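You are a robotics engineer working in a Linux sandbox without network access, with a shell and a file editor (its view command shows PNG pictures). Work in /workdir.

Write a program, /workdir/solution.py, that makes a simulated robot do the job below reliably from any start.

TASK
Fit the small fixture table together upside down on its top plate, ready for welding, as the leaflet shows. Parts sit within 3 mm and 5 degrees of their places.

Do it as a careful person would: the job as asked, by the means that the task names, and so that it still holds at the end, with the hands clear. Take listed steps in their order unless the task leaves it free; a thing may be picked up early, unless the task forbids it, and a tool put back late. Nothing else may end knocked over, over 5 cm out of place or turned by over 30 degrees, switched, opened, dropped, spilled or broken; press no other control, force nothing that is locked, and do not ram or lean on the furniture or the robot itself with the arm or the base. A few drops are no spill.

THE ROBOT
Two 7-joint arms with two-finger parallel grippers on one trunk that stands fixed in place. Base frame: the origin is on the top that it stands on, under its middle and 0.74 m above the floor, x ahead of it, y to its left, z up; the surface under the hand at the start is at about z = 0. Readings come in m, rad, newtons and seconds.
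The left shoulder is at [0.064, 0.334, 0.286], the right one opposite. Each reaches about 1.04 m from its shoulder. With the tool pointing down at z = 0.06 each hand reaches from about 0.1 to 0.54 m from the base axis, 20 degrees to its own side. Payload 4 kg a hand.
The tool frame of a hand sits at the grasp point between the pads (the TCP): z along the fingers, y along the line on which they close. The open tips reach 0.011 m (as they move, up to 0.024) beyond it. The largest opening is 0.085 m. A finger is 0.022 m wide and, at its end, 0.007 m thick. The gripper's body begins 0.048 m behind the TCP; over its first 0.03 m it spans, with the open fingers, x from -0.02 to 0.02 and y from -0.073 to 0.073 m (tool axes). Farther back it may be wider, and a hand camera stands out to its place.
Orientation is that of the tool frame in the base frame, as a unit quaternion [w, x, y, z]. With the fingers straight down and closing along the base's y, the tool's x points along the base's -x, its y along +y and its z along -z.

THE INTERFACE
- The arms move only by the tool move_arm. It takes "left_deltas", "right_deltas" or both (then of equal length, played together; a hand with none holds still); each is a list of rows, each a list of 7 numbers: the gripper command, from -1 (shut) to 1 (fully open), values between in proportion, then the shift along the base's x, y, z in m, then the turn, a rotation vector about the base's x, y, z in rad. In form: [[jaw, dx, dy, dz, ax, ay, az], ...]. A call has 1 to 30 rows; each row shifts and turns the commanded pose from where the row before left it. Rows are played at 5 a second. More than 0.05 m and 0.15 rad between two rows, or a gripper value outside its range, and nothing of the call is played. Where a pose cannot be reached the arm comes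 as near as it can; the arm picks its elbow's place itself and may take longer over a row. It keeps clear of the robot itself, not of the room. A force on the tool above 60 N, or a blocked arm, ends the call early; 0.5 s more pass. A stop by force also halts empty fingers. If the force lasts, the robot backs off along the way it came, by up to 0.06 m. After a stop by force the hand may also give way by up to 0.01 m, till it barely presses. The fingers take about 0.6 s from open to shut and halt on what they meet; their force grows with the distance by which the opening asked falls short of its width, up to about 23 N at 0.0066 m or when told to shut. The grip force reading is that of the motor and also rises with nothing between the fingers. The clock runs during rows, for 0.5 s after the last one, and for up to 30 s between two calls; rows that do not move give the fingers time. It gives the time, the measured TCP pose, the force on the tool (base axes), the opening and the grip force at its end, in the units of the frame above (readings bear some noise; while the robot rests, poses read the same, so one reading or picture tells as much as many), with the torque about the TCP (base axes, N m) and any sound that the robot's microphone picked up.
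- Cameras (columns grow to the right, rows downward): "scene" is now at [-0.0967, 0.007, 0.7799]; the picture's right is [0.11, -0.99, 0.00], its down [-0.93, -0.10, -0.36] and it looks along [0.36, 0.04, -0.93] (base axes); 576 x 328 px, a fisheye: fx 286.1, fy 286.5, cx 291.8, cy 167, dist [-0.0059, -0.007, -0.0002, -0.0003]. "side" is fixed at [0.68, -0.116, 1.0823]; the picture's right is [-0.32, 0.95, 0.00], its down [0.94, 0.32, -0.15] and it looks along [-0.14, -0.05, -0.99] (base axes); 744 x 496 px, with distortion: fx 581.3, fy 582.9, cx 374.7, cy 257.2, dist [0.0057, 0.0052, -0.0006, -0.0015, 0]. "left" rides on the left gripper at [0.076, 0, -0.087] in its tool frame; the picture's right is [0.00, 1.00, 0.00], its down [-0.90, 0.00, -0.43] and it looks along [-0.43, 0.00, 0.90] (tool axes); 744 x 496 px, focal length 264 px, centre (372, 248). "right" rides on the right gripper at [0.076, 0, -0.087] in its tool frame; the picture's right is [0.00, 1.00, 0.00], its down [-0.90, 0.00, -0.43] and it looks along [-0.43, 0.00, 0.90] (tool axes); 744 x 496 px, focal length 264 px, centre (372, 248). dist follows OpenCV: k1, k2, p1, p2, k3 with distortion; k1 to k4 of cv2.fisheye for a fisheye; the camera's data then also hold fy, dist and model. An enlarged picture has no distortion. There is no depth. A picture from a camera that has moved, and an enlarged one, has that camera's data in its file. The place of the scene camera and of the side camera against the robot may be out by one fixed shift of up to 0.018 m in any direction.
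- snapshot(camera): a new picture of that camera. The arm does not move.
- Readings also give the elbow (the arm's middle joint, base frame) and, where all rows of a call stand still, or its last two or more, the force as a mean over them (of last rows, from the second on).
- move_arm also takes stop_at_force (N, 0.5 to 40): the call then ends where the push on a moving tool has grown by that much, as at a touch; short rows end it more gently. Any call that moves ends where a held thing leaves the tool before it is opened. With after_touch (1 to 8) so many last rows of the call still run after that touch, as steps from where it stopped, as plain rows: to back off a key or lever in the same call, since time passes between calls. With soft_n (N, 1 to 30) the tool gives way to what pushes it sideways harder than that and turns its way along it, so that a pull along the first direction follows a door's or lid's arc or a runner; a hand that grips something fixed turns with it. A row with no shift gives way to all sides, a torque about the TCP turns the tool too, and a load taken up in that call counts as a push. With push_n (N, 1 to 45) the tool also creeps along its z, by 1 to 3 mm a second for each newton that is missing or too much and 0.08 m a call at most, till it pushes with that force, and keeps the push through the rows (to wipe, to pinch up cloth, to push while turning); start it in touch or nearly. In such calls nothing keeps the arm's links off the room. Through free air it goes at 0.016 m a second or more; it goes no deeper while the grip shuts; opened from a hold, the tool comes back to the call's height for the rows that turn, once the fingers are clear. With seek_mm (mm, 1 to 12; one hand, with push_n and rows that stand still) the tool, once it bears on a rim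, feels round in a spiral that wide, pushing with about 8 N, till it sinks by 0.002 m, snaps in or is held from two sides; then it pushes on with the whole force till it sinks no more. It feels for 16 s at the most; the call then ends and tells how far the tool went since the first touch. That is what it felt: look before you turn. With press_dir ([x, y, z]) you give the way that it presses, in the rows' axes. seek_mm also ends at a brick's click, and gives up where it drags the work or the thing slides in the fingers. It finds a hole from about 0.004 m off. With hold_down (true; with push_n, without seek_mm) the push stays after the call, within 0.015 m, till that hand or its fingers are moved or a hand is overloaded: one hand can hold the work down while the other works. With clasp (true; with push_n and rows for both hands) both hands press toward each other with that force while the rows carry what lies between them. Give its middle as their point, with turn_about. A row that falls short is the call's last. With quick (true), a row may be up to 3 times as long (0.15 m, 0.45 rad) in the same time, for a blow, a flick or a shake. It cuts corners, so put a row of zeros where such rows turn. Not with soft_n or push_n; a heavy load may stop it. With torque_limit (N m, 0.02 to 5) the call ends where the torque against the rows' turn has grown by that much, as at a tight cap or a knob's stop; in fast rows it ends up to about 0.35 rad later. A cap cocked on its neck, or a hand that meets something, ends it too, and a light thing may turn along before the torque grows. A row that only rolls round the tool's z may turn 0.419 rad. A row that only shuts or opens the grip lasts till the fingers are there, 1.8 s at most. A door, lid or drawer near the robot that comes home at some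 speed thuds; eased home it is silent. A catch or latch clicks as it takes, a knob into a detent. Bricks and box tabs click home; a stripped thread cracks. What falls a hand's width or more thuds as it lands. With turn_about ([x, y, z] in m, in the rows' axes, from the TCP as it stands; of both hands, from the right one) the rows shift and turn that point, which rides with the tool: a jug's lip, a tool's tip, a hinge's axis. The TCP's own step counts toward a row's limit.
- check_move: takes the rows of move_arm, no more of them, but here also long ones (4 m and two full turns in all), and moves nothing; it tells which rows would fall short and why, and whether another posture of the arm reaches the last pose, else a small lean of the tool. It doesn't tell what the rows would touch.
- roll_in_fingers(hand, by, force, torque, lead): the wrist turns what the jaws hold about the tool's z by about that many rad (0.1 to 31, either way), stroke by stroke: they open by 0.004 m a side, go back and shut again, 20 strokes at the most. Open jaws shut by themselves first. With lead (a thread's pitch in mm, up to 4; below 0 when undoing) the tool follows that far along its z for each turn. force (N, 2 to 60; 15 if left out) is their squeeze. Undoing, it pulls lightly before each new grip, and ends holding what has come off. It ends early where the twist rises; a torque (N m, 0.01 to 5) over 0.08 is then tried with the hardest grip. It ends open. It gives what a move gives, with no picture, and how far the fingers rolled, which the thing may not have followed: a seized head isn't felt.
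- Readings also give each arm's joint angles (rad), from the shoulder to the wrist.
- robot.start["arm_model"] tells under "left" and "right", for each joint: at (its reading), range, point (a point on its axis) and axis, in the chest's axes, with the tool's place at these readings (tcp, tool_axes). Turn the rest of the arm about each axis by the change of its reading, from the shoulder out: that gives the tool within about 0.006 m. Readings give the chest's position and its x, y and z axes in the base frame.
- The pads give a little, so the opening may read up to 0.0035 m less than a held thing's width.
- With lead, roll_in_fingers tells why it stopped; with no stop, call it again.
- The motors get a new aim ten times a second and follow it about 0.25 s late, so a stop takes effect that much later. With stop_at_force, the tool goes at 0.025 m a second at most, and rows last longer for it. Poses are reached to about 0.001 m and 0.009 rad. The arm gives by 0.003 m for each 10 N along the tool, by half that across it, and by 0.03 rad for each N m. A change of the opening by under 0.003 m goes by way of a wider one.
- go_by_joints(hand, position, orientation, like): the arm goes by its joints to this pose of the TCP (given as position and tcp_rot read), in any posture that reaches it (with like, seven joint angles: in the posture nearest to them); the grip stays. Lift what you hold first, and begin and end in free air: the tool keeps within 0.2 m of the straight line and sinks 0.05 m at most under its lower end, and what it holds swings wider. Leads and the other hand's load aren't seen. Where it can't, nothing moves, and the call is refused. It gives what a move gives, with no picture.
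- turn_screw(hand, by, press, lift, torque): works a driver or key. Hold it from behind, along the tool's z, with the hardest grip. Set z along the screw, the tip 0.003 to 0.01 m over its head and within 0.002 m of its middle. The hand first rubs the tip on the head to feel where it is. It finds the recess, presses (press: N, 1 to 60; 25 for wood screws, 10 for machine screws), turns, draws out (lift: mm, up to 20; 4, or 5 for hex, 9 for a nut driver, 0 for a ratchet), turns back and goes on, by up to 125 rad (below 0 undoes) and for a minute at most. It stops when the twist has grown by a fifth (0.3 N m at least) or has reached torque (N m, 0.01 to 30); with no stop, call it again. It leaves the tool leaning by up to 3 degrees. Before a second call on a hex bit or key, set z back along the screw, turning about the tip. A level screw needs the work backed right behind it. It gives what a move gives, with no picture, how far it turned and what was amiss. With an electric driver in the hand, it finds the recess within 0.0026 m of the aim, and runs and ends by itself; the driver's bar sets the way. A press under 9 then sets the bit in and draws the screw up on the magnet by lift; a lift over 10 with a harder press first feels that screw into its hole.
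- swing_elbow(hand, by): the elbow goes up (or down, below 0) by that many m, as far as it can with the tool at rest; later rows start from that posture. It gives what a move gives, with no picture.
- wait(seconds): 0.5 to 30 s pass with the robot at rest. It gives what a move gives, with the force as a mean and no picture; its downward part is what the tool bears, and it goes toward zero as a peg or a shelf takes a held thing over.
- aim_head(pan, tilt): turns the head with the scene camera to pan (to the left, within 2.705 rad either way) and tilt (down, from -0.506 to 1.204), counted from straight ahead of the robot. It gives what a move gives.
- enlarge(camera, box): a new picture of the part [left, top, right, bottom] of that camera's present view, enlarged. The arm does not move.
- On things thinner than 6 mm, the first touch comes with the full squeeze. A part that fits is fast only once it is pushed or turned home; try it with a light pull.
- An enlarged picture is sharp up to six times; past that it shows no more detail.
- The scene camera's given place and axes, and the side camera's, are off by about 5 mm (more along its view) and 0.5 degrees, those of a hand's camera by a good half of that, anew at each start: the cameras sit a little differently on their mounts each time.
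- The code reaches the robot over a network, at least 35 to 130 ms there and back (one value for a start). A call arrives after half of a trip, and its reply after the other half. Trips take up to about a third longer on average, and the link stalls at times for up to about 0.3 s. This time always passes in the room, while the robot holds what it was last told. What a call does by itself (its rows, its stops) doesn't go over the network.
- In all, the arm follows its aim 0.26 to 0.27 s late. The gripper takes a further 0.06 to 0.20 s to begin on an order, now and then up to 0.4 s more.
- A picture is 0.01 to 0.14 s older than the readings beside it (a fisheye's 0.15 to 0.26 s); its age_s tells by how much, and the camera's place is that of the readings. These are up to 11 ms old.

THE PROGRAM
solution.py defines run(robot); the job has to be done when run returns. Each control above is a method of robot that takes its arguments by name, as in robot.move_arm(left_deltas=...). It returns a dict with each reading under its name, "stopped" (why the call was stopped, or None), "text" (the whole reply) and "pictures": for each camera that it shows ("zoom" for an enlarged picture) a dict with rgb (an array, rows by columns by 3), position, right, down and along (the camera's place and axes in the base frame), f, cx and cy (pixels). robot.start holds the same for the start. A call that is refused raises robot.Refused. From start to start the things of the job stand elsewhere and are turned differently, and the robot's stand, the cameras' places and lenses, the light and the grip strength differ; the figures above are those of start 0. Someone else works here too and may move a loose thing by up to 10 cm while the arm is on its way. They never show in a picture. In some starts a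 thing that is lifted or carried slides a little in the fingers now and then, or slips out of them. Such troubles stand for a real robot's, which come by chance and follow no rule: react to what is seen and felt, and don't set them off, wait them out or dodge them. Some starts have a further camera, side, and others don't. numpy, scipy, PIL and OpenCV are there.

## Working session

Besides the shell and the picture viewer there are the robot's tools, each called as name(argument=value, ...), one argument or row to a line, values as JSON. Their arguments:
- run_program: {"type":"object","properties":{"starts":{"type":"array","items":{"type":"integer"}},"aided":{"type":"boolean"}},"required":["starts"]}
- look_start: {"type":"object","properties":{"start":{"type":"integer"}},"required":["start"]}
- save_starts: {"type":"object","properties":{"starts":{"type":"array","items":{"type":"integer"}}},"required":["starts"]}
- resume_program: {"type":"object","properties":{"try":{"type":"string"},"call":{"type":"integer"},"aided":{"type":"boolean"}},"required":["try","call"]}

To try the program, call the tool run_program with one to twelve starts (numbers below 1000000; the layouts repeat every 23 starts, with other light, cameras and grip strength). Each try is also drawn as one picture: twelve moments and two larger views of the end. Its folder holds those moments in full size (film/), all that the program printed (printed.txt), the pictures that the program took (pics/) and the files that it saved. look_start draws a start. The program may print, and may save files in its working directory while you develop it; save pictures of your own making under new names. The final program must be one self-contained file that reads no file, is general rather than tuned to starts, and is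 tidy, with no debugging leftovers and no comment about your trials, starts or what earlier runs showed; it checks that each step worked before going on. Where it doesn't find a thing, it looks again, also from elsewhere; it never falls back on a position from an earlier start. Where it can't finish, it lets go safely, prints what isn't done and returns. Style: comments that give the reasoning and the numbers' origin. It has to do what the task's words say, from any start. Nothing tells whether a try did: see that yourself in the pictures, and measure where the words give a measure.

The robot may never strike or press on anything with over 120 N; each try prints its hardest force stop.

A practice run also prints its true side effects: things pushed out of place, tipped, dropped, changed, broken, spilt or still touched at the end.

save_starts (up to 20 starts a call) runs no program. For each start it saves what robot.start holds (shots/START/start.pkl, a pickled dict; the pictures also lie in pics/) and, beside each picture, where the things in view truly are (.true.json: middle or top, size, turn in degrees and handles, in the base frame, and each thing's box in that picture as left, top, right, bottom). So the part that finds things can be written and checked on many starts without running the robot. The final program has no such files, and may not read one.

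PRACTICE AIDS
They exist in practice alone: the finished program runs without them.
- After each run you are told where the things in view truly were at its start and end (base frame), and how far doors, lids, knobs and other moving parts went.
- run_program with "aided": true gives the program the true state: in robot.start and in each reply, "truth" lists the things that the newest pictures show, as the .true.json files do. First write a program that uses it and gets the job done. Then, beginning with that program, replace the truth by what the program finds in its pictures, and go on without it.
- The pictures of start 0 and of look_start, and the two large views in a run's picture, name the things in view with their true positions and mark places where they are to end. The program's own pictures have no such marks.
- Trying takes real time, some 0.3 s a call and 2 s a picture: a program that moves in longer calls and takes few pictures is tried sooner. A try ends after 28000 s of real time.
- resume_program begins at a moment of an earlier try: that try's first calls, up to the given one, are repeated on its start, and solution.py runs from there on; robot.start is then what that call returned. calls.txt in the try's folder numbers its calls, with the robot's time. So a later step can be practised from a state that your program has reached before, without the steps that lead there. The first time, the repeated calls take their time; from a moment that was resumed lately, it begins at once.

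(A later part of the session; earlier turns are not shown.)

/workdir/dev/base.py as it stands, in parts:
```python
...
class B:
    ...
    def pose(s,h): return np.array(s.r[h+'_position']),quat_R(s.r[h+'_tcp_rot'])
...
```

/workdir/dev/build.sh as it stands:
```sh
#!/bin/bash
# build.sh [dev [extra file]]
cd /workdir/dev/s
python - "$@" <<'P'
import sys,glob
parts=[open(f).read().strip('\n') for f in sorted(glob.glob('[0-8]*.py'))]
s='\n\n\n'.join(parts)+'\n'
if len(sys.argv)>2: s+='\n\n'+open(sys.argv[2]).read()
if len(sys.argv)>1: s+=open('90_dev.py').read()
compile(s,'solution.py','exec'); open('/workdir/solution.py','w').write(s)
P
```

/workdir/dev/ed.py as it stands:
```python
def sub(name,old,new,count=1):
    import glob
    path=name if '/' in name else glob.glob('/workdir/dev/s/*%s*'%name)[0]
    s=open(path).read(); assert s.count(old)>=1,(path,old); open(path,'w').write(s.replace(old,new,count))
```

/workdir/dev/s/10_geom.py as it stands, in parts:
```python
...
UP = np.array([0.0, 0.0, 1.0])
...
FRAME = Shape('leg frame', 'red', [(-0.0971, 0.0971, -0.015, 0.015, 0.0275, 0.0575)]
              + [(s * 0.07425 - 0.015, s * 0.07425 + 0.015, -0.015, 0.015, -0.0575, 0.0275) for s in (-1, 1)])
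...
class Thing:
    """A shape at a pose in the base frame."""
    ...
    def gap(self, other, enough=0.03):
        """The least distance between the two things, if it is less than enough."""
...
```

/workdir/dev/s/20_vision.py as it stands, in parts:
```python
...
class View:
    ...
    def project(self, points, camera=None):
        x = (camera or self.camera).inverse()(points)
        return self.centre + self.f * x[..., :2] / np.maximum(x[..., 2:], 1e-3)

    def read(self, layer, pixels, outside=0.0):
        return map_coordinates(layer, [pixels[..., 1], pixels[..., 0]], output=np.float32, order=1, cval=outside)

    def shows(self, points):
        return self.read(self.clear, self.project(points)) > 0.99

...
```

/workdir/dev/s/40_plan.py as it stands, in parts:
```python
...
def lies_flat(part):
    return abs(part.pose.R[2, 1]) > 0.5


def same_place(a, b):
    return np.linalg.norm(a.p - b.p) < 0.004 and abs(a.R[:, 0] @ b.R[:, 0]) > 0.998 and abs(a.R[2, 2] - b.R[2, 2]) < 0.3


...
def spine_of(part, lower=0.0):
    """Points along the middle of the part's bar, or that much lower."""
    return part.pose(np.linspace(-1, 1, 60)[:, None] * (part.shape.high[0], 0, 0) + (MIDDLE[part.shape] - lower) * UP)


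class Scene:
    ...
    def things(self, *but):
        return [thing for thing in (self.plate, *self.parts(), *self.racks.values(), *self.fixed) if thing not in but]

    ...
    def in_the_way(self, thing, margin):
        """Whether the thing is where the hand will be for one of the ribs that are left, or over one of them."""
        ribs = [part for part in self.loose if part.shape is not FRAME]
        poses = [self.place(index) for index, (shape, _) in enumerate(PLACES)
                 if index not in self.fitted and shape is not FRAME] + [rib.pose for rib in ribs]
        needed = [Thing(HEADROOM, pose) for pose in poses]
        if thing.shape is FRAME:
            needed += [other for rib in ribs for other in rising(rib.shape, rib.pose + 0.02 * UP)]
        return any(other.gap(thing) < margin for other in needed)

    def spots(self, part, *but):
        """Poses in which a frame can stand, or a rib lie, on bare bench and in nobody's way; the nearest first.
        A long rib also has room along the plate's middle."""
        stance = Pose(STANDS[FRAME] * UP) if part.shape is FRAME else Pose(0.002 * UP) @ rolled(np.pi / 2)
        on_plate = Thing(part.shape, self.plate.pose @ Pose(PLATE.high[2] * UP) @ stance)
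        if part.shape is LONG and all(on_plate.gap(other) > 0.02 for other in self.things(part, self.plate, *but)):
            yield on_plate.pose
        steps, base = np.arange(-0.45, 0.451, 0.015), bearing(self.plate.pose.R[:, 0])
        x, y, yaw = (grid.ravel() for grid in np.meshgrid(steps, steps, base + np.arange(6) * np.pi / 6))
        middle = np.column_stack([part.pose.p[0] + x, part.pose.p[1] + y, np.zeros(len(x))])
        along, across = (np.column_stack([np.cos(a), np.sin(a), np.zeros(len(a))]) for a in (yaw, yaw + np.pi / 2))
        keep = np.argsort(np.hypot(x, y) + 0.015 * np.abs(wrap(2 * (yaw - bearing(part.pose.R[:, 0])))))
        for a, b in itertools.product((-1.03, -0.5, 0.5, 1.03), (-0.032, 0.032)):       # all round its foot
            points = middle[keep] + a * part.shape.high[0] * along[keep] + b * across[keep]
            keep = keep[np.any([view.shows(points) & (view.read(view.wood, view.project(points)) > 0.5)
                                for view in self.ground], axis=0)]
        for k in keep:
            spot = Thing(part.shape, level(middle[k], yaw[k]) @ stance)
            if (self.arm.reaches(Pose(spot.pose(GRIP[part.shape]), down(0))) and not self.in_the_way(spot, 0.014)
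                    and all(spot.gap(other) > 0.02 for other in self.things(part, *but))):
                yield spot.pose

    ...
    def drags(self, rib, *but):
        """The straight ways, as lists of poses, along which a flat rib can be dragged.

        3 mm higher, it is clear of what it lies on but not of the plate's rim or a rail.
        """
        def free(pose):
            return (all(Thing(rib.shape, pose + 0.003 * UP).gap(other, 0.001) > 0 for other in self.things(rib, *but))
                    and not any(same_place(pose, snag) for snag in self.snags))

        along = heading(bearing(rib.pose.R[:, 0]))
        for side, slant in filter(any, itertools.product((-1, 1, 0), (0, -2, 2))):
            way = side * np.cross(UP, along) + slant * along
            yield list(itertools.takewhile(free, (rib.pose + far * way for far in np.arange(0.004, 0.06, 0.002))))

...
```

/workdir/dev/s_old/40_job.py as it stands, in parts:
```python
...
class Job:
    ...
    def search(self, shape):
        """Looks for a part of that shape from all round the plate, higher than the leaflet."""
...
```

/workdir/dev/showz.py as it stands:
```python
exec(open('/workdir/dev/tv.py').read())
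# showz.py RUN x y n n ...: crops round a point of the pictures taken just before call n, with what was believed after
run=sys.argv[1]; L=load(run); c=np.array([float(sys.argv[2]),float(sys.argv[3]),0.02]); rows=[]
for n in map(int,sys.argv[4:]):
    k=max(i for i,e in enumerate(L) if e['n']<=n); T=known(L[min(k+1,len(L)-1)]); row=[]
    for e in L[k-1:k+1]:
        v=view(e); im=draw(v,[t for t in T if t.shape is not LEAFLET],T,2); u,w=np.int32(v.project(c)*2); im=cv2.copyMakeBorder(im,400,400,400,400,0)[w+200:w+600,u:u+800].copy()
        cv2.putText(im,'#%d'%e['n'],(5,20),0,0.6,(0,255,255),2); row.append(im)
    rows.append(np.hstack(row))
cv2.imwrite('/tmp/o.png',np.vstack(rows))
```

```bash
cd /workdir && cat > /tmp/e.py <<'E'
exec(open('/workdir/dev/ed.py').read())
sub('plan','''            keep = keep[np.any([view.shows(points) & (view.read(view.wood, view.project(points)) > 0.5)
                                for view in self.ground], axis=0)]
''','''            keep = keep[self.bare(points)]
''')
sub('plan','''    def spots(self, part, *but):''','''    def bare(self, points):
        """Which of the points were seen to be on the bench's wood."""
        return np.any([view.shows(points) & (view.read(view.wood, view.project(points)) > 0.5)
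                       for view in self.ground], axis=0)

    def spots(self, part, *but):''')
sub('plan','''        3 mm higher, it is clear of what it lies on but not of the plate's rim or a rail.
        """
        def free(pose):
            return (all(Thing(rib.shape, pose + 0.003 * UP).gap(other, 0.001) > 0 for other in self.things(rib, *but))
                    and not any(same_place(pose, snag) for snag in self.snags))
''','''        3 mm higher, it is clear of what it lies on but not of the plate's rim or a rail. Far from where it
        lies, the bench has to have been seen under it.
        """
        def free(pose):
            return (all(Thing(rib.shape, pose + 0.003 * UP).gap(other, 0.001) > 0 for other in self.things(rib, *but))
                    and not any(same_place(pose, snag) for snag in self.snags)
                    and (np.linalg.norm(pose.p - rib.pose.p) < 0.06 or self.bare(spine_of(Thing(rib.shape, pose))).mean() > 0.7))
''')
sub('plan','''            yield list(itertools.takewhile(free, (rib.pose + far * way for far in np.arange(0.004, 0.06, 0.002))))''',
'''            poses = (rib.pose + far * way for far in np.arange(0.004, 0.06 if side else 0.12, 0.002))
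            yield list(itertools.takewhile(free, poses))''')
E
python /tmp/e.py; timeout 500 python dev/t_stress2.py case 92 | cut -c1-250
```

```text
92
   4 short rib (0.217 0.135 0.024 y90 t0) top cost 0.1 -> PLACE cpu 0.6
     dropped (0.253 0.157 0.012 y83 t92)
   4 short rib (0.253 0.157 0.012 y83 t92) side cost 0.6 -> (0.750 0.175 0.020 y90 t90) cpu 0.2
     dropped (0.266 0.186 0.002 y89 t90)
   4 leg frame (0.238 0.303 0.057 y13 t0) top cost 0.4 -> (0.238 -0.012 0.058 y-0 t0) cpu 0.1
   4 short rib (0.172 0.135 0.024 y90 t0) top cost 1.0 -> PLACE cpu 6.7
     dropped (0.222 0.134 0.020 y94 t90)
   4 short rib (0.222 0.134 0.020 y94 t90) side cost 0.6 -> (0.750 0.175 0.020 y-90 t90) cpu 6.1
   4 short rib (0.750 0.175 0.020 y-90 t90) top cost 7.0 -> PLACE cpu 5.2
   5 short rib (0.127 0.135 0.024 y90 t0) top cost 0.9 -> PLACE cpu 6.6
   6 short rib (0.082 0.135 0.024 y90 t0) top cost 0.5 -> PLACE cpu 7.4
   7 leg frame (0.238 -0.012 0.058 y-0 t0) top cost 0.0 -> (0.193 -0.072 0.057 y-60 t0) cpu 22.7
   7 short rib (0.266 0.186 0.002 y89 t90) face cost 0.6 -> (0.263 0.014 0.002 y-91 t90) cpu 4.6
   7 short rib (0.262 0.016 0.002 y-91 t90) side cost 0.0 -> (0.750 0.175 0.020 y90 t90) cpu 0.1
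   7 short rib (0.750 0.175 0.020 y90 t90) top cost 7.0 -> PLACE cpu 0.0
True [('le', '(0.551 0.325 0.058 y-0 t0)'), ('le', '(0.193 -0.072 0.057 y-60 t0)')]
```

```bash
cd /workdir && cat > /tmp/e.py <<'E'
exec(open('/workdir/dev/ed.py').read())
sub('plan','''shape is not FRAME] + [rib.pose for rib in ribs]
''','''shape is not FRAME] + [rib.pose for rib in ribs if not lies_flat(rib)]
''')
E
python /tmp/e.py; export OMP_NUM_THREADS=1 OPENBLAS_NUM_THREADS=1; (timeout 560 python dev/t_stress2.py 120 180 > /tmp/s1.txt 2>&1 &) ; timeout 560 python dev/t_stress2.py 180 240 > /tmp/s2.txt 2>&1; sleep 2; cat /tmp/s1.txt /tmp/s2.txt | wc -l; cat /tmp/s1.txt /tmp/s2.txt | awk '$2!="True" || NF>18' | cut -c1-330; dev/build.sh dev
```

```text
104
```

run_program(
  starts=[37,38,39,40,41,42,43,44,45,46],
  aided=false,
)

```text
start 37: the program ran to its end; ended at 655 s after 516 calls; force stops 0; side effects: none; picture: runs/028_start37/film.png
truly, at the start (base frame, m): long rib middle [0.817, 0.175, 0.024], turned -90.0 degrees; short rib middle [0.217, 0.135, 0.024], turned -90.0 degrees; long rib middle [0.772, 0.175, 0.024], turned -90.0 degrees; short rib middle [0.172, 0.135, 0.024], turned -90.0 degrees; long rib middle [0.728, 0.175, 0.024], turned -90.0 degrees; short rib middle [0.127, 0.135, 0.024], turned -90.0 degrees; long rib middle [0.683, 0.175, 0.024], turned -90.0 degrees; short rib middle [0.083, 0.135, 0.024], turned -90.0 degrees; red leg frame middle [0.546, 0.324, 0.058], turned 148.0 degrees; red leg frame middle [0.332, 0.328, 0.058], turned 164.0 degrees; slotted top plate middle [0.45, 0.135, 0.003], turned -180.0 degrees; leaflet middle [0.578, -0.115, 0.133], turned -172.0 degrees
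truly, at the end (base frame, m): long rib middle [0.45, 0.227, 0.021], turned -180.0 degrees; short rib middle [0.349, 0.135, 0.021], turned -90.0 degrees; long rib middle [0.45, 0.043, 0.021], turned 0.0 degrees; short rib middle [0.552, 0.135, 0.021], turned -90.0 degrees; long rib middle [0.45, 0.192, 0.021], turned 0.0 degrees; short rib middle [0.313, 0.135, 0.021], turned -90.0 degrees; long rib middle [0.45, 0.079, 0.021], turned 0.0 degrees; short rib middle [0.587, 0.135, 0.021], turned -90.0 degrees; red leg frame middle [0.332, 0.134, 0.063], turned 90.0 degrees; red leg frame middle [0.569, 0.135, 0.063], turned 90.0 degrees; slotted top plate middle [0.45, 0.135, 0.003], turned 180.0 degrees; leaflet middle [0.578, -0.115, 0.133], turned -172.0 degrees
All ten parts are seen at their places.

start 38: the program ran to its end; ended at 561 s after 433 calls; force stops 0; side effects: none; picture: runs/028_start38/film.png
truly, at the start (base frame, m): long rib middle [0.817, 0.175, 0.024], turned -90.0 degrees; short rib middle [0.217, 0.135, 0.024], turned -90.0 degrees; long rib middle [0.772, 0.175, 0.024], turned -90.0 degrees; short rib middle [0.172, 0.135, 0.024], turned -90.0 degrees; long rib middle [0.728, 0.175, 0.024], turned -90.0 degrees; short rib middle [0.127, 0.135, 0.024], turned -90.0 degrees; long rib middle [0.683, 0.175, 0.024], turned -90.0 degrees; short rib middle [0.083, 0.135, 0.024], turned -90.0 degrees; red leg frame middle [0.494, 0.318, 0.058], turned 0.0 degrees; red leg frame middle [0.281, 0.294, 0.058], turned 6.0 degrees; leaflet middle [0.412, -0.189, 0.133], turned 174.0 degrees; slotted top plate middle [0.45, 0.135, 0.003], turned -180.0 degrees
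truly, at the end (base frame, m): long rib middle [0.45, 0.227, 0.021], turned -180.0 degrees; short rib middle [0.349, 0.135, 0.021], turned -90.0 degrees; long rib middle [0.45, 0.043, 0.021], turned 0.0 degrees; short rib middle [0.551, 0.135, 0.021], turned -90.0 degrees; long rib middle [0.45, 0.191, 0.021], turned 0.0 degrees; short rib middle [0.313, 0.135, 0.021], turned -90.0 degrees; long rib middle [0.45, 0.079, 0.021], turned 0.0 degrees; short rib middle [0.587, 0.135, 0.021], turned -90.0 degrees; red leg frame middle [0.332, 0.136, 0.063], turned -90.0 degrees; red leg frame middle [0.569, 0.134, 0.063], turned -90.0 degrees; slotted top plate middle [0.45, 0.135, 0.003], turned 180.0 degrees; leaflet middle [0.412, -0.189, 0.133], turned 174.0 degrees
All ten parts are seen at their places.

start 39: the program ran to its end; ended at 902 s after 700 calls; force stops 0; side effects: none; picture: runs/028_start39/film.png
truly, at the start (base frame, m): long rib middle [0.817, 0.175, 0.024], turned -90.0 degrees; short rib middle [0.217, 0.135, 0.024], turned -90.0 degrees; long rib middle [0.772, 0.175, 0.024], turned -90.0 degrees; short rib middle [0.172, 0.135, 0.024], turned -90.0 degrees; long rib middle [0.727, 0.175, 0.024], turned -90.0 degrees; short rib middle [0.127, 0.135, 0.024], turned -90.0 degrees; long rib middle [0.682, 0.175, 0.024], turned -90.0 degrees; short rib middle [0.082, 0.135, 0.024], turned -90.0 degrees; red leg frame middle [0.518, 0.284, 0.058], turned -177.0 degrees; red leg frame middle [0.271, 0.329, 0.058], turned 23.0 degrees; leaflet middle [0.392, -0.152, 0.133], turned -179.0 degrees; slotted top plate middle [0.45, 0.135, 0.003], turned -180.0 degrees
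truly, at the end (base frame, m): long rib middle [0.45, 0.227, 0.021], turned 0.0 degrees; short rib middle [0.348, 0.135, 0.021], turned -90.0 degrees; long rib middle [0.45, 0.043, 0.021], turned 0.0 degrees; short rib middle [0.551, 0.135, 0.021], turned -90.0 degrees; long rib middle [0.45, 0.191, 0.021], turned 0.0 degrees; short rib middle [0.313, 0.135, 0.021], turned -90.0 degrees; long rib middle [0.45, 0.078, 0.021], turned 0.0 degrees; short rib middle [0.587, 0.135, 0.021], turned -90.0 degrees; red leg frame middle [0.331, 0.134, 0.063], turned 90.0 degrees; red leg frame middle [0.569, 0.134, 0.063], turned -90.0 degrees; slotted top plate middle [0.45, 0.135, 0.003], turned 180.0 degrees; leaflet middle [0.392, -0.152, 0.133], turned -179.0 degrees
All ten parts are seen at their places.

start 40: the program ran to its end; ended at 439 s after 333 calls; force stops 0; side effects: none; picture: runs/028_start40/film.png
truly, at the start (base frame, m): long rib middle [0.817, 0.175, 0.024], turned -90.0 degrees; short rib middle [0.217, 0.135, 0.024], turned -90.0 degrees; long rib middle [0.772, 0.175, 0.024], turned -90.0 degrees; short rib middle [0.172, 0.135, 0.024], turned -90.0 degrees; long rib middle [0.727, 0.175, 0.024], turned -90.0 degrees; short rib middle [0.127, 0.135, 0.024], turned -90.0 degrees; long rib middle [0.682, 0.175, 0.024], turned -90.0 degrees; short rib middle [0.082, 0.135, 0.024], turned -90.0 degrees; red leg frame middle [0.564, 0.275, 0.058], turned 177.0 degrees; red leg frame middle [0.313, 0.317, 0.058], turned -178.0 degrees; leaflet middle [0.401, -0.158, 0.133], turned -159.0 degrees; slotted top plate middle [0.45, 0.135, 0.003], turned -180.0 degrees
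truly, at the end (base frame, m): long rib middle [0.45, 0.227, 0.021], turned 180.0 degrees; short rib middle [0.348, 0.135, 0.021], turned -90.0 degrees; long rib middle [0.45, 0.043, 0.021], turned 0.0 degrees; short rib middle [0.552, 0.135, 0.021], turned -90.0 degrees; long rib middle [0.45, 0.192, 0.021], turned 0.0 degrees; short rib middle [0.313, 0.135, 0.021], turned 90.0 degrees; long rib middle [0.45, 0.079, 0.021], turned 0.0 degrees; short rib middle [0.587, 0.135, 0.021], turned -90.0 degrees; red leg frame middle [0.33, 0.134, 0.063], turned 90.0 degrees; red leg frame middle [0.57, 0.134, 0.063], turned 90.0 degrees; slotted top plate middle [0.45, 0.135, 0.003], turned 180.0 degrees; leaflet middle [0.401, -0.158, 0.133], turned -159.0 degrees
All ten parts are seen at their places.

start 41: the program ran to its end; ended at 641 s after 472 calls; force stops 0; side effects: none; picture: runs/028_start41/film.png
truly, at the start (base frame, m): long rib middle [0.817, 0.175, 0.024], turned -90.0 degrees; short rib middle [0.217, 0.135, 0.024], turned -90.0 degrees; long rib middle [0.772, 0.175, 0.024], turned -90.0 degrees; short rib middle [0.172, 0.135, 0.024], turned -90.0 degrees; long rib middle [0.728, 0.175, 0.024], turned -90.0 degrees; short rib middle [0.127, 0.135, 0.024], turned -90.0 degrees; long rib middle [0.683, 0.175, 0.024], turned -90.0 degrees; short rib middle [0.083, 0.135, 0.024], turned -90.0 degrees; red leg frame middle [0.516, 0.304, 0.058], turned -162.0 degrees; red leg frame middle [0.239, 0.319, 0.058], turned 21.0 degrees; leaflet middle [0.514, -0.188, 0.133], turned 178.0 degrees; slotted top plate middle [0.45, 0.135, 0.003], turned -180.0 degrees
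truly, at the end (base frame, m): long rib middle [0.45, 0.227, 0.021], turned -180.0 degrees; short rib middle [0.349, 0.135, 0.021], turned -90.0 degrees; long rib middle [0.45, 0.043, 0.021], turned 0.0 degrees; short rib middle [0.551, 0.135, 0.021], turned -90.0 degrees; long rib middle [0.45, 0.191, 0.021], turned 0.0 degrees; short rib middle [0.313, 0.135, 0.021], turned -90.0 degrees; long rib middle [0.45, 0.078, 0.021], turned 0.0 degrees; short rib middle [0.587, 0.135, 0.021], turned -90.0 degrees; red leg frame middle [0.331, 0.134, 0.063], turned 90.0 degrees; red leg frame middle [0.569, 0.134, 0.063], turned -90.0 degrees; slotted top plate middle [0.45, 0.135, 0.003], turned 180.0 degrees
Not done: a part is lost. Not fitted: short rib.

start 42: the program ran to its end; ended at 708 s after 507 calls; force stops 0; side effects: none; picture: runs/028_start42/film.png
truly, at the start (base frame, m): long rib middle [0.817, 0.175, 0.024], turned -90.0 degrees; short rib middle [0.217, 0.135, 0.024], turned -90.0 degrees; long rib middle [0.772, 0.175, 0.024], turned -90.0 degrees; short rib middle [0.172, 0.135, 0.024], turned -90.0 degrees; long rib middle [0.727, 0.175, 0.024], turned -90.0 degrees; short rib middle [0.127, 0.135, 0.024], turned -90.0 degrees; long rib middle [0.682, 0.175, 0.024], turned -90.0 degrees; short rib middle [0.082, 0.135, 0.024], turned -90.0 degrees; red leg frame middle [0.536, 0.32, 0.058], turned -164.0 degrees; red leg frame middle [0.273, 0.301, 0.058], turned 172.0 degrees; leaflet middle [0.363, -0.138, 0.133], turned 179.0 degrees; slotted top plate middle [0.45, 0.135, 0.003], turned -180.0 degrees
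truly, at the end (base frame, m): long rib middle [0.45, 0.227, 0.021], turned 180.0 degrees; short rib middle [0.349, 0.135, 0.021], turned -90.0 degrees; long rib middle [0.45, 0.043, 0.021], turned 0.0 degrees; short rib middle [0.551, 0.135, 0.021], turned -90.0 degrees; long rib middle [0.45, 0.191, 0.021], turned 0.0 degrees; short rib middle [0.313, 0.135, 0.021], turned -90.0 degrees; long rib middle [0.45, 0.078, 0.021], turned 0.0 degrees; short rib middle [0.587, 0.135, 0.021], turned -90.0 degrees; red leg frame middle [0.332, 0.135, 0.063], turned 90.0 degrees; red leg frame middle [0.569, 0.135, 0.063], turned 90.0 degrees; slotted top plate middle [0.45, 0.135, 0.003], turned 180.0 degrees; leaflet middle [0.363, -0.138, 0.133], turned 179.0 degrees
All ten parts are seen at their places.

start 43: the program ran to its end; ended at 694 s after 516 calls; force stops 0; side effects: none; picture: runs/028_start43/film.png
truly, at the start (base frame, m): long rib middle [0.817, 0.175, 0.024], turned -90.0 degrees; short rib middle [0.217, 0.135, 0.024], turned -90.0 degrees; long rib middle [0.772, 0.175, 0.024], turned -90.0 degrees; short rib middle [0.172, 0.135, 0.024], turned -90.0 degrees; long rib middle [0.727, 0.175, 0.024], turned -90.0 degrees; short rib middle [0.127, 0.135, 0.024], turned -90.0 degrees; long rib middle [0.682, 0.175, 0.024], turned -90.0 degrees; short rib middle [0.082, 0.135, 0.024], turned -90.0 degrees; red leg frame middle [0.53, 0.32, 0.058], turned -165.0 degrees; red leg frame middle [0.282, 0.303, 0.058], turned 8.0 degrees; leaflet middle [0.349, -0.168, 0.133], turned 173.0 degrees; slotted top plate middle [0.45, 0.135, 0.003], turned -180.0 degrees
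truly, at the end (base frame, m): long rib middle [0.45, 0.227, 0.021], turned 0.0 degrees; short rib middle [0.349, 0.135, 0.021], turned -90.0 degrees; long rib middle [0.45, 0.043, 0.021], turned 0.0 degrees; short rib middle [0.552, 0.135, 0.021], turned -90.0 degrees; long rib middle [0.45, 0.191, 0.021], turned 0.0 degrees; short rib middle [0.313, 0.135, 0.021], turned -90.0 degrees; long rib middle [0.45, 0.078, 0.021], turned 0.0 degrees; short rib middle [0.587, 0.135, 0.021], turned -90.0 degrees; red leg frame middle [0.332, 0.136, 0.063], turned 90.0 degrees; red leg frame middle [0.57, 0.135, 0.063], turned -90.0 degrees; slotted top plate middle [0.45, 0.135, 0.003], turned 180.0 degrees; leaflet middle [0.349, -0.168, 0.133], turned 173.0 degrees
All ten parts are seen at their places.

start 44: the program ran to its end; ended at 439 s after 339 calls; force stops 0; side effects: none; picture: runs/028_start44/film.png
truly, at the start (base frame, m): long rib middle [0.817, 0.175, 0.024], turned -90.0 degrees; short rib middle [0.217, 0.135, 0.024], turned -90.0 degrees; long rib middle [0.772, 0.175, 0.024], turned -90.0 degrees; short rib middle [0.172, 0.135, 0.024], turned -90.0 degrees; long rib middle [0.728, 0.175, 0.024], turned -90.0 degrees; short rib middle [0.127, 0.135, 0.024], turned -90.0 degrees; long rib middle [0.683, 0.175, 0.024], turned -90.0 degrees; short rib middle [0.083, 0.135, 0.024], turned -90.0 degrees; red leg frame middle [0.529, 0.297, 0.058], turned 174.0 degrees; red leg frame middle [0.306, 0.323, 0.058], turned 10.0 degrees; leaflet middle [0.368, -0.094, 0.133], turned 177.0 degrees; slotted top plate middle [0.45, 0.135, 0.003], turned -180.0 degrees
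truly, at the end (base frame, m): long rib middle [0.45, 0.227, 0.021], turned -180.0 degrees; short rib middle [0.349, 0.135, 0.021], turned -90.0 degrees; long rib middle [0.45, 0.043, 0.021], turned 0.0 degrees; short rib middle [0.552, 0.135, 0.021], turned -90.0 degrees; long rib middle [0.45, 0.191, 0.021], turned 0.0 degrees; short rib middle [0.313, 0.135, 0.021], turned -90.0 degrees; long rib middle [0.45, 0.078, 0.021], turned 0.0 degrees; short rib middle [0.587, 0.135, 0.021], turned -90.0 degrees; red leg frame middle [0.332, 0.136, 0.063], turned 90.0 degrees; red leg frame middle [0.57, 0.135, 0.063], turned -90.0 degrees; slotted top plate middle [0.45, 0.135, 0.003], turned 180.0 degrees; leaflet middle [0.368, -0.094, 0.133], turned 177.0 degrees
All ten parts are seen at their places.

start 45: the program ran to its end; ended at 492 s after 340 calls; force stops 0; side effects: none; picture: runs/028_start45/film.png
truly, at the start (base frame, m): long rib middle [0.818, 0.175, 0.024], turned -90.0 degrees; short rib middle [0.218, 0.135, 0.024], turned -90.0 degrees; long rib middle [0.773, 0.175, 0.024], turned -90.0 degrees; short rib middle [0.173, 0.135, 0.024], turned -90.0 degrees; long rib middle [0.728, 0.175, 0.024], turned -90.0 degrees; short rib middle [0.128, 0.135, 0.024], turned -90.0 degrees; long rib middle [0.683, 0.175, 0.024], turned -90.0 degrees; short rib middle [0.083, 0.135, 0.024], turned -90.0 degrees; red leg frame middle [0.376, 0.327, 0.058], turned 31.0 degrees; red leg frame middle [0.254, 0.248, 0.058], turned 89.0 degrees; leaflet middle [0.348, -0.156, 0.133], turned -171.0 degrees; slotted top plate middle [0.45, 0.135, 0.003], turned -180.0 degrees
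truly, at the end (base frame, m): long rib middle [0.45, 0.227, 0.021], turned 180.0 degrees; short rib middle [0.349, 0.135, 0.021], turned -90.0 degrees; long rib middle [0.45, 0.043, 0.021], turned 0.0 degrees; short rib middle [0.552, 0.135, 0.021], turned -90.0 degrees; long rib middle [0.45, 0.192, 0.021], turned 0.0 degrees; short rib middle [0.313, 0.135, 0.021], turned 90.0 degrees; long rib middle [0.45, 0.078, 0.021], turned 0.0 degrees; short rib middle [0.587, 0.135, 0.021], turned -90.0 degrees; red leg frame middle [0.331, 0.135, 0.063], turned -90.0 degrees; red leg frame middle [0.569, 0.135, 0.063], turned 90.0 degrees; slotted top plate middle [0.45, 0.135, 0.003], turned 180.0 degrees; leaflet middle [0.348, -0.156, 0.133], turned -171.0 degrees
All ten parts are seen at their places.

start 46: the program ran to its end; ended at 477 s after 378 calls; force stops 0; side effects: none; picture: runs/028_start46/film.png
truly, at the start (base frame, m): long rib middle [0.702, -0.454, 0.024], turned -135.0 degrees; short rib middle [0.249, -0.058, 0.024], turned -135.0 degrees; long rib middle [0.67, -0.422, 0.024], turned -135.0 degrees; short rib middle [0.217, -0.027, 0.024], turned -135.0 degrees; long rib middle [0.638, -0.391, 0.024], turned -135.0 degrees; short rib middle [0.186, 0.005, 0.024], turned -135.0 degrees; long rib middle [0.606, -0.359, 0.024], turned -135.0 degrees; short rib middle [0.154, 0.037, 0.024], turned -135.0 degrees; red leg frame middle [0.559, -0.111, 0.058], turned 121.0 degrees; red leg frame middle [0.299, 0.136, 0.058], turned 120.0 degrees; leaflet middle [0.293, -0.53, 0.133], turned 123.0 degrees; slotted top plate middle [0.414, -0.223, 0.003], turned 135.0 degrees
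truly, at the end (base frame, m): long rib middle [0.349, -0.288, 0.021], turned 135.0 degrees; short rib middle [0.486, -0.295, 0.021], turned -135.0 degrees; long rib middle [0.479, -0.158, 0.021], turned 135.0 degrees; short rib middle [0.342, -0.151, 0.021], turned -135.0 degrees; long rib middle [0.374, -0.263, 0.021], turned 135.0 degrees; short rib middle [0.511, -0.32, 0.021], turned -135.0 degrees; long rib middle [0.454, -0.183, 0.021], turned 135.0 degrees; short rib middle [0.317, -0.126, 0.021], turned -135.0 degrees; red leg frame middle [0.498, -0.309, 0.063], turned -135.0 degrees; red leg frame middle [0.33, -0.139, 0.063], turned 45.0 degrees; slotted top plate middle [0.414, -0.223, 0.003], turned 135.0 degrees; leaflet middle [0.293, -0.53, 0.133], turned 123.0 degrees
All ten parts are seen at their places.
```

```bash
cd /workdir; python dev/brief.py 028 | fold -w 220; grep -n "doubted\|measure_anew\|lie_of\|rough_poses" runs/028_start41/trace.txt | sed 's/  */ /g' | cut -c1-220
```

```text
028_start37 | 0#35 aside skimT | 0#49 w9F anew !!drop#90 LOST#92 fallenl | 0#105 anew w0 | 1#146 w0 | 2#174 w0 | 3#202 caught w9 | 4#243 w0 | 5#271 w9F anew w9F w9F w9F anew w9F w1 | 6#402 w0 | 7#431 w0 | 8#459 w0 | 9#48
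7 w0 END t655.1 cpu68
028_start38 | 0#35 w2 | 1#66 w0 | 2#95 w0 | 3#123 caught w13 | 4#168 w0 | 5#196 w9F anew w0 | 6#254 w0 | 7#283 w0 | 8#311 w0 | 9#339 !!drop#350 LOST#351 fallenl | 9#364 w13F anew w2 END t561.2 cpu58
028_start39 | 0#35 aside skimT | 0#49 w0 | 1#77 w1 | 2#106 w1 | 3#135 !!drop#146 LOST#147 fallenl doubt doubt | 0#167 anew w6 | 3#214 aside | 3#233 anew w0 | 4#279 !!drop#290 LOST#292 fallens | 4#304 aside | 4#323 anew c
aught w9 | 5#381 w0 | 6#410 w1 | 7#439 w9F anew w10 | 8#509 !!drop#520 LOST#521 fallenl | 8#534 aside | 8#552 w0 | 9#580 w9F anew w9F w9F w9F anew w2 END t901.7 cpu90
028_start40 | 0#35 aside skimF | 0#49 w0 | 1#78 w0 | 2#106 w1 | 3#135 w0 | 4#163 w0 | 5#191 w0 | 6#219 w0 | 7#247 w0 | 8#276 w0 | 9#304 w0 END t438.7 cpu49
028_start41 | 0#35 aside skimT | 0#49 w0 | 1#77 w0 | 2#105 w0 | 3#133 w8 | 4#169 w0 | 5#197 w0 | 6#226 w0 | 7#254 caught w9 | 8#295 w0 doubt | 9#331 w0 doubt doubt LOST#367 noview#443 NOTRACK#443 noview#443 NOTRACK#443 !
!assemble GiveUp('a part is lost') #471 END t640.5 cpu119
028_start42 | 0#35 aside skimT | 0#49 !!drop#60 LOST#61 fallenl | 0#73 anew w6 | 1#126 !!drop#137 LOST#139 fallenl | 1#152 aside | 1#172 anew w2 | 2#223 w0 | 3#251 SHORT#252 JOINTS#254 w0 | 4#283 caught w9 | 5#323 w9F an
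ew w8 | 6#390 w0 | 7#419 w2 | 8#449 w0 | 9#478 w0 END t708.4 cpu85
028_start43 | 0#35 aside skimT | 0#49 !!drop#60 LOST#61 fallenl | 0#73 anew w1 | 1#115 w0 | 2#144 w1 | 3#173 !!drop#184 LOST#185 fallenl | 3#197 anew w0 | 4#243 w2 | 5#273 w9F anew w9F w2 | 6#348 w3 | 7#380 w13F anew w9F
 w1 | 8#459 w0 | 9#487 w0 END t693.5 cpu88
028_start44 | 0#35 aside skimT | 0#49 w3 | 1#80 w0 | 2#108 w2 | 3#138 w0 | 4#166 w0 | 5#194 w2 | 6#224 w0 | 7#253 w0 | 8#281 w0 | 9#310 w0 END t439.2 cpu46
028_start45 JOINTS#9 | 0#37 aside skimF | 0#51 w0 | 1#80 w1 | 2#109 w3 | 3#140 w0 | 4#168 w0 | 5#196 w0 | 6#224 w0 | 7#252 w0 | 8#281 w0 | 9#310 w0 END t492.1 cpu52
028_start46 noview#19 | 0#31 aside skimT | 0#45 w9F anew w2 | 1#106 w5 | 2#139 w6 | 3#173 w7 | 4#208 w0 | 5#236 w1 | 6#265 w0 | 7#293 w0 | 8#321 w0 | 9#349 w0 END t476.8 cpu44
302: 409.5 c45 #323 < doubted True short rib@(0.3482 0.1349 0.0209 y90.0 t0) 0.58 0.57 0.58 (0.3479 0.1347 0.0195 y90.0 t0) 
332: 449.3 c48 #359 < doubted True short rib@(0.3483 0.1348 0.0210 y90.0 t0) 0.56 0.61 0.47 (0.3479 0.1347 0.0196 y89.9 t0) 
336: 457.9 c48 #367 < doubted True short rib@(0.3483 0.1348 0.0210 y90.0 t0) 0.58 0.65 0.41 (0.3484 0.1350 0.0206 y90.1 t0) 
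337: 457.9 c49 #367 < measure_anew False short rib@(0.3498 0.1364 0.0211 y91.5 t5) 
344: 467.5 c50 #372 < rough_poses x0 
347: 467.5 c50 #372 < rough_poses x0 
352: 471.6 c51 #376 < rough_poses x1 
359: 482.2 c56 #385 < lie_of 0.60 short rib@(0.3487 0.1355 0.0194 y90.8 t3) cpu 5.4
365: 495.0 c62 #393 < lie_of 0.53 short rib@(0.3453 0.1328 0.0331 y91.8 t23) cpu 5.9
368: 495.0 c63 #393 < rough_poses x1 
374: 508.9 c68 #401 < lie_of 0 short rib@(0.3338 0.1420 0.0034 y87.9 t158) cpu 5.2
379: 518.9 c69 #405 < rough_poses x1 
385: 527.1 c76 #413 < lie_of 0.52 short rib@(0.3482 0.1351 0.0212 y90.1 t1) cpu 7.5
391: 541.7 c83 #421 < lie_of 0.44 short rib@(0.3427 0.1324 0.0271 y86.2 t24) cpu 6.3
394: 541.7 c83 #421 < rough_poses x1 
400: 555.8 c91 #429 < lie_of 0.55 short rib@(0.3481 0.1351 0.0207 y90.1 t1) cpu 7.2
406: 570.2 c97 #437 < lie_of 0.53 short rib@(0.3482 0.1351 0.0207 y90.2 t1) cpu 6.0
412: 591.2 c99 #443 < rough_poses x0 
415: 591.2 c99 #443 < rough_poses x0 
426: 597.4 c100 #447 < rough_poses x1 
432: 605.6 c107 #455 < lie_of 0.53 short rib@(0.3517 0.1356 0.0203 y90.2 t11) cpu 6.8
438: 619.3 c112 #463 < lie_of 0.57 short rib@(0.3482 0.1350 0.0198 y89.8 t1) cpu 4.7
441: 619.3 c112 #463 < rough_poses x1 
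447: 631.5 c119 #471 < lie_of 0.45 short rib@(0.3471 0.1441 0.0195 y90.1 t2) cpu 6.9
```

```bash
cd /workdir && python dev/showz.py 028_start41 0.348 0.135 323 359 367
```

```text
(no output)
```

View /tmp/o.png

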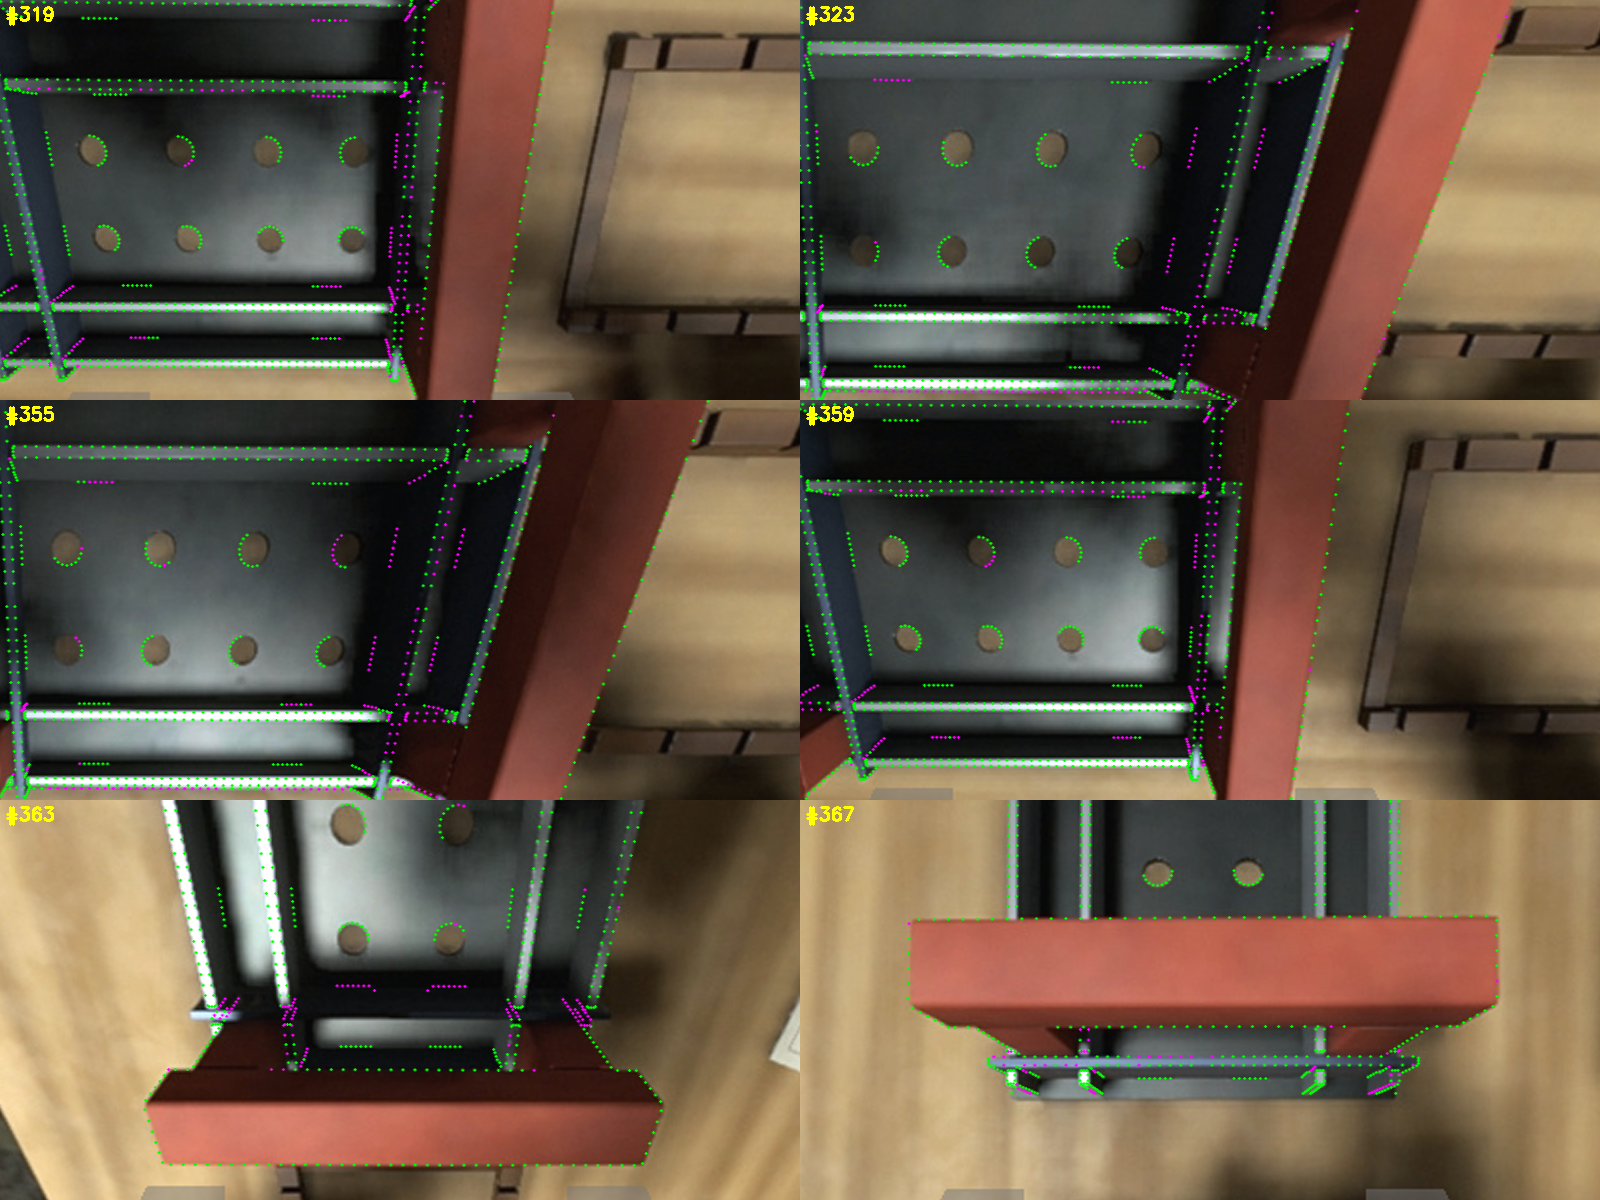

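```bash
cd /workdir && grep -H "< doubted True" runs/02[0-8]*/trace.txt | sed 's/  */ /g' | python -c "
import sys,re,numpy as np
rows=[]
for l in sys.stdin:
    m=re.search(r'runs/(\S+)/trace.txt.*?#(\d+) < doubted True (\w+) \w+@\(([^)]*)\) ([\d.]+) ([\d.]+) ([\d.]+) \(([^)]*)\)(.*)',l)
    if not m: continue
    p=m[4].split(); z=float(p[2])
    if not (abs(z-0.021)<0.0008 or abs(z-0.0625)<0.001) or p[4]!='t0': continue
    q=m[8].split(); d=(np.array(q[:3],float)-np.array(p[:3],float))*1e3
    t=re.search(r'\[(.*)\] yaw (\S+) tilt \S+/(\S+)',m[9]); true=None
    if t: true=np.linalg.norm(np.array(t[1].split(),float))>2.5 or float(t[3])>4
    rows.append((float(m[5]),m[1],m[2],m[3],np.round(d,1),q[4],true,m[9][9:60]))
rows.sort(key=lambda r:-r[0])
for r in rows[:45]: print(*r)
print(len(rows))
"
```

```text
0.96 021_start13 406 long [-1.5  1.7  4.5] t3 False  [ 1. -0.3 0.1] yaw -0.1 tilt 0.0/2
0.95 021_start13 375 long [-1.2  1.8  4.1] t4 False  [ 0.8 -0.4 0.1] yaw 0.1 tilt 0.0/2
0.95 021_start13 390 long [-1.4  1.6  4.2] t3 False  [ 1. -0.5 0.1] yaw -0.0 tilt 0.0/2
0.92 027_start18 1110 long [-0.9  0.4  2.3] t1 False  [-0.1 0.5 0.3] yaw 0.0 tilt 0.0/0
0.92 027_start18 1119 leg [-0.8  1.5  5.3] t1 False  [ 0.9 0.4 -0.2] yaw 0.0 tilt 0.0/0
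0.9 021_start17 410 short [ 1.1  2.7 -0.3] t4 False  [0.2 0.9 0.4] yaw 0.0 tilt 0.0/0
0.58 028_start41 323 short [-0.3 -0.2 -1.4] t0 None 
0.58 028_start41 367 short [ 0.1  0.2 -0.4] t0 None 
0.56 028_start41 359 short [-0.4 -0.1 -1.4] t0 None 
0.55 027_start27 481 long [ 0.1 -0.1  0.1] t0 False  [-0.1 0.3 -0.2] yaw 0.1 tilt 0.0/0
0.49 021_start18 386 short [-0.8  1.2  1.4] t1 True  [ 1. 0.1 -8.9] yaw -0.0 tilt 0.0/5
0.48 026_start9 215 long [-2.3  0.9  3.8] t5 True  [0.2 6.5 1.1] yaw 0.0 tilt 0.0/21
0.45 027_start9 268 long [-1.2 -0.5 -4.5] t3 True  [-0.1 -6.6 0.9] yaw 0.0 tilt 0.0/22
0.44 021_start18 392 short [0.6 1.2 1.6] t2 True  [ 1. 0.1 -8.9] yaw -0.0 tilt 0.0/5
0.43 021_start20 357 short [ 0.  -0.6 -0.7] t1 False  [-0. -0.1 0.1] yaw -0.1 tilt 0.0/0
0.42 026_start16 1007 long [-0.3 -0.7 -5.5] t0 True  [ 0.1 20.7 10.9] yaw -0.1 tilt 0.0/102
0.37 027_start31 347 long [-0.1  0.3 -6.5] t2 True  [ 0. -6.5 0.9] yaw 0.0 tilt 0.0/23
0.36 022_start16 134 long [-0.7  0.2 -3.1] t1 True  [ 0.3 -7.1 1. ] yaw -0.0 tilt 0.0/22
0.36 026_start18 129 long [-0.2 -1.1 -1.7] t0 True  [-0.4 6.4 0.9] yaw -0.0 tilt 0.0/23
0.36 027_start16 200 long [-1.   0.1 -4.4] t2 True  [ 0.1 -6.9 0.9] yaw -0.0 tilt 0.0/23
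0.33 027_start18 129 long [ 0.6 -1.3 -0.3] t0 True  [-0.3 7.6 1.1] yaw 0.0 tilt 0.0/25
0.32 022_start23 159 long [-1.3 -1.2 -0.2] t1 True  [ -1.6 -10.6 1.1] yaw -0.1 tilt 0.0/29
0.31 021_start16 130 long [-0.1  0.9  2.9] t1 True  [ 0.2 -6.9 0.9] yaw 0.0 tilt 0.0/23
0.3 021_start18 380 long [-1.5  0.7 -4.7] t2 True  [-0.4 -7.1 1.1] yaw -0.0 tilt 0.0/24
0.3 027_start16 285 long [ 0.3 -1.   1.5] t1 True  [0.4 5.7 0.9] yaw -0.0 tilt 0.0/22
0.28 021_start23 189 long [-1.2  1.5  3.5] t1 True  [-0.8 4.4 0.9] yaw 0.1 tilt 0.0/21
0.28 021_start9 166 long [-0.3 -0.6  3.4] t1 True  [0.3 7.2 1. ] yaw -0.0 tilt 0.0/24
0.27 022_start25 93 long [-1.  -0.7 -1.6] t1 True  [0.2 6.7 0.8] yaw 0.1 tilt 0.0/22
0.26 027_start31 209 long [ 0.3  1.6 -1.7] t1 True  [0.4 7. 0.9] yaw 0.0 tilt 0.0/26
0.25 020_start0 234 long [1.2 1.2 3.2] t4 True  [ 0.3 -7.2 1.1] yaw -0.0 tilt 0.0/28
0.24 022_start18 80 long [-2.  -0.6  3.8] t1 True  [-0.1 6.6 1. ] yaw -0.0 tilt 0.0/23
0.24 026_start29 161 long [-1.4 -0.8  3.3] t1 True  [0.4 5.4 0.6] yaw 0.0 tilt 0.0/21
0.22 021_start9 172 long [-1.6  0.1  3.9] t0 True  [0.3 7.2 1. ] yaw -0.0 tilt 0.0/24
0.21 021_start18 386 long [ 1.1  1.2 -4.4] t1 True  [-0.4 -7.1 1.1] yaw -0.0 tilt 0.0/24
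0.21 021_start19 89 long [-1.9 -1.5 -0.8] t1 True  [-0.6 6.5 1. ] yaw -0.0 tilt 0.0/23
0.21 022_start29 115 long [-1.5 -0.2  2.2] t2 True  [0.6 5.5 0.7] yaw -0.0 tilt 0.0/23
0.19 022_start25 99 long [0.5 0.6 2.1] t2 True  [0.2 6.7 0.8] yaw 0.1 tilt 0.0/22
0.19 027_start29 170 long [-2.5 -0.7  0.7] t2 True  [0.4 5.6 0.8] yaw 0.0 tilt 0.0/22
0.18 021_start18 471 long [ 0.6 -2.  -1.8] t2 True  [-0.7 -6.7 1. ] yaw -0.0 tilt 0.0/22
0.18 026_start18 278 long [0.  0.2 4. ] t3 True  [-0.1 6.4 0.8] yaw 0.0 tilt 0.0/22
0.17 026_start16 298 long [ 0.2 -0.7 -0.7] t1 True  [-0. 6.8 1. ] yaw 0.0 tilt 0.0/24
0.17 026_start16 1015 long [ 0.1  0.5 -3. ] t1 True  [ 0.1 20.7 10.9] yaw -0.1 tilt 0.0/102
0.15 022_start29 121 long [ 0.3 -0.6 -0.9] t2 True  [0.6 5.5 0.7] yaw -0.0 tilt 0.0/23
0.15 026_start29 169 long [ 0.3 -0.3 -1.4] t1 True  [0.4 5.4 0.6] yaw 0.0 tilt 0.0/21
0.14 026_start16 234 long [ 0.6 -0.8  0.1] t1 True  [0.4 7.1 1. ] yaw -0.0 tilt 0.0/26
71
```

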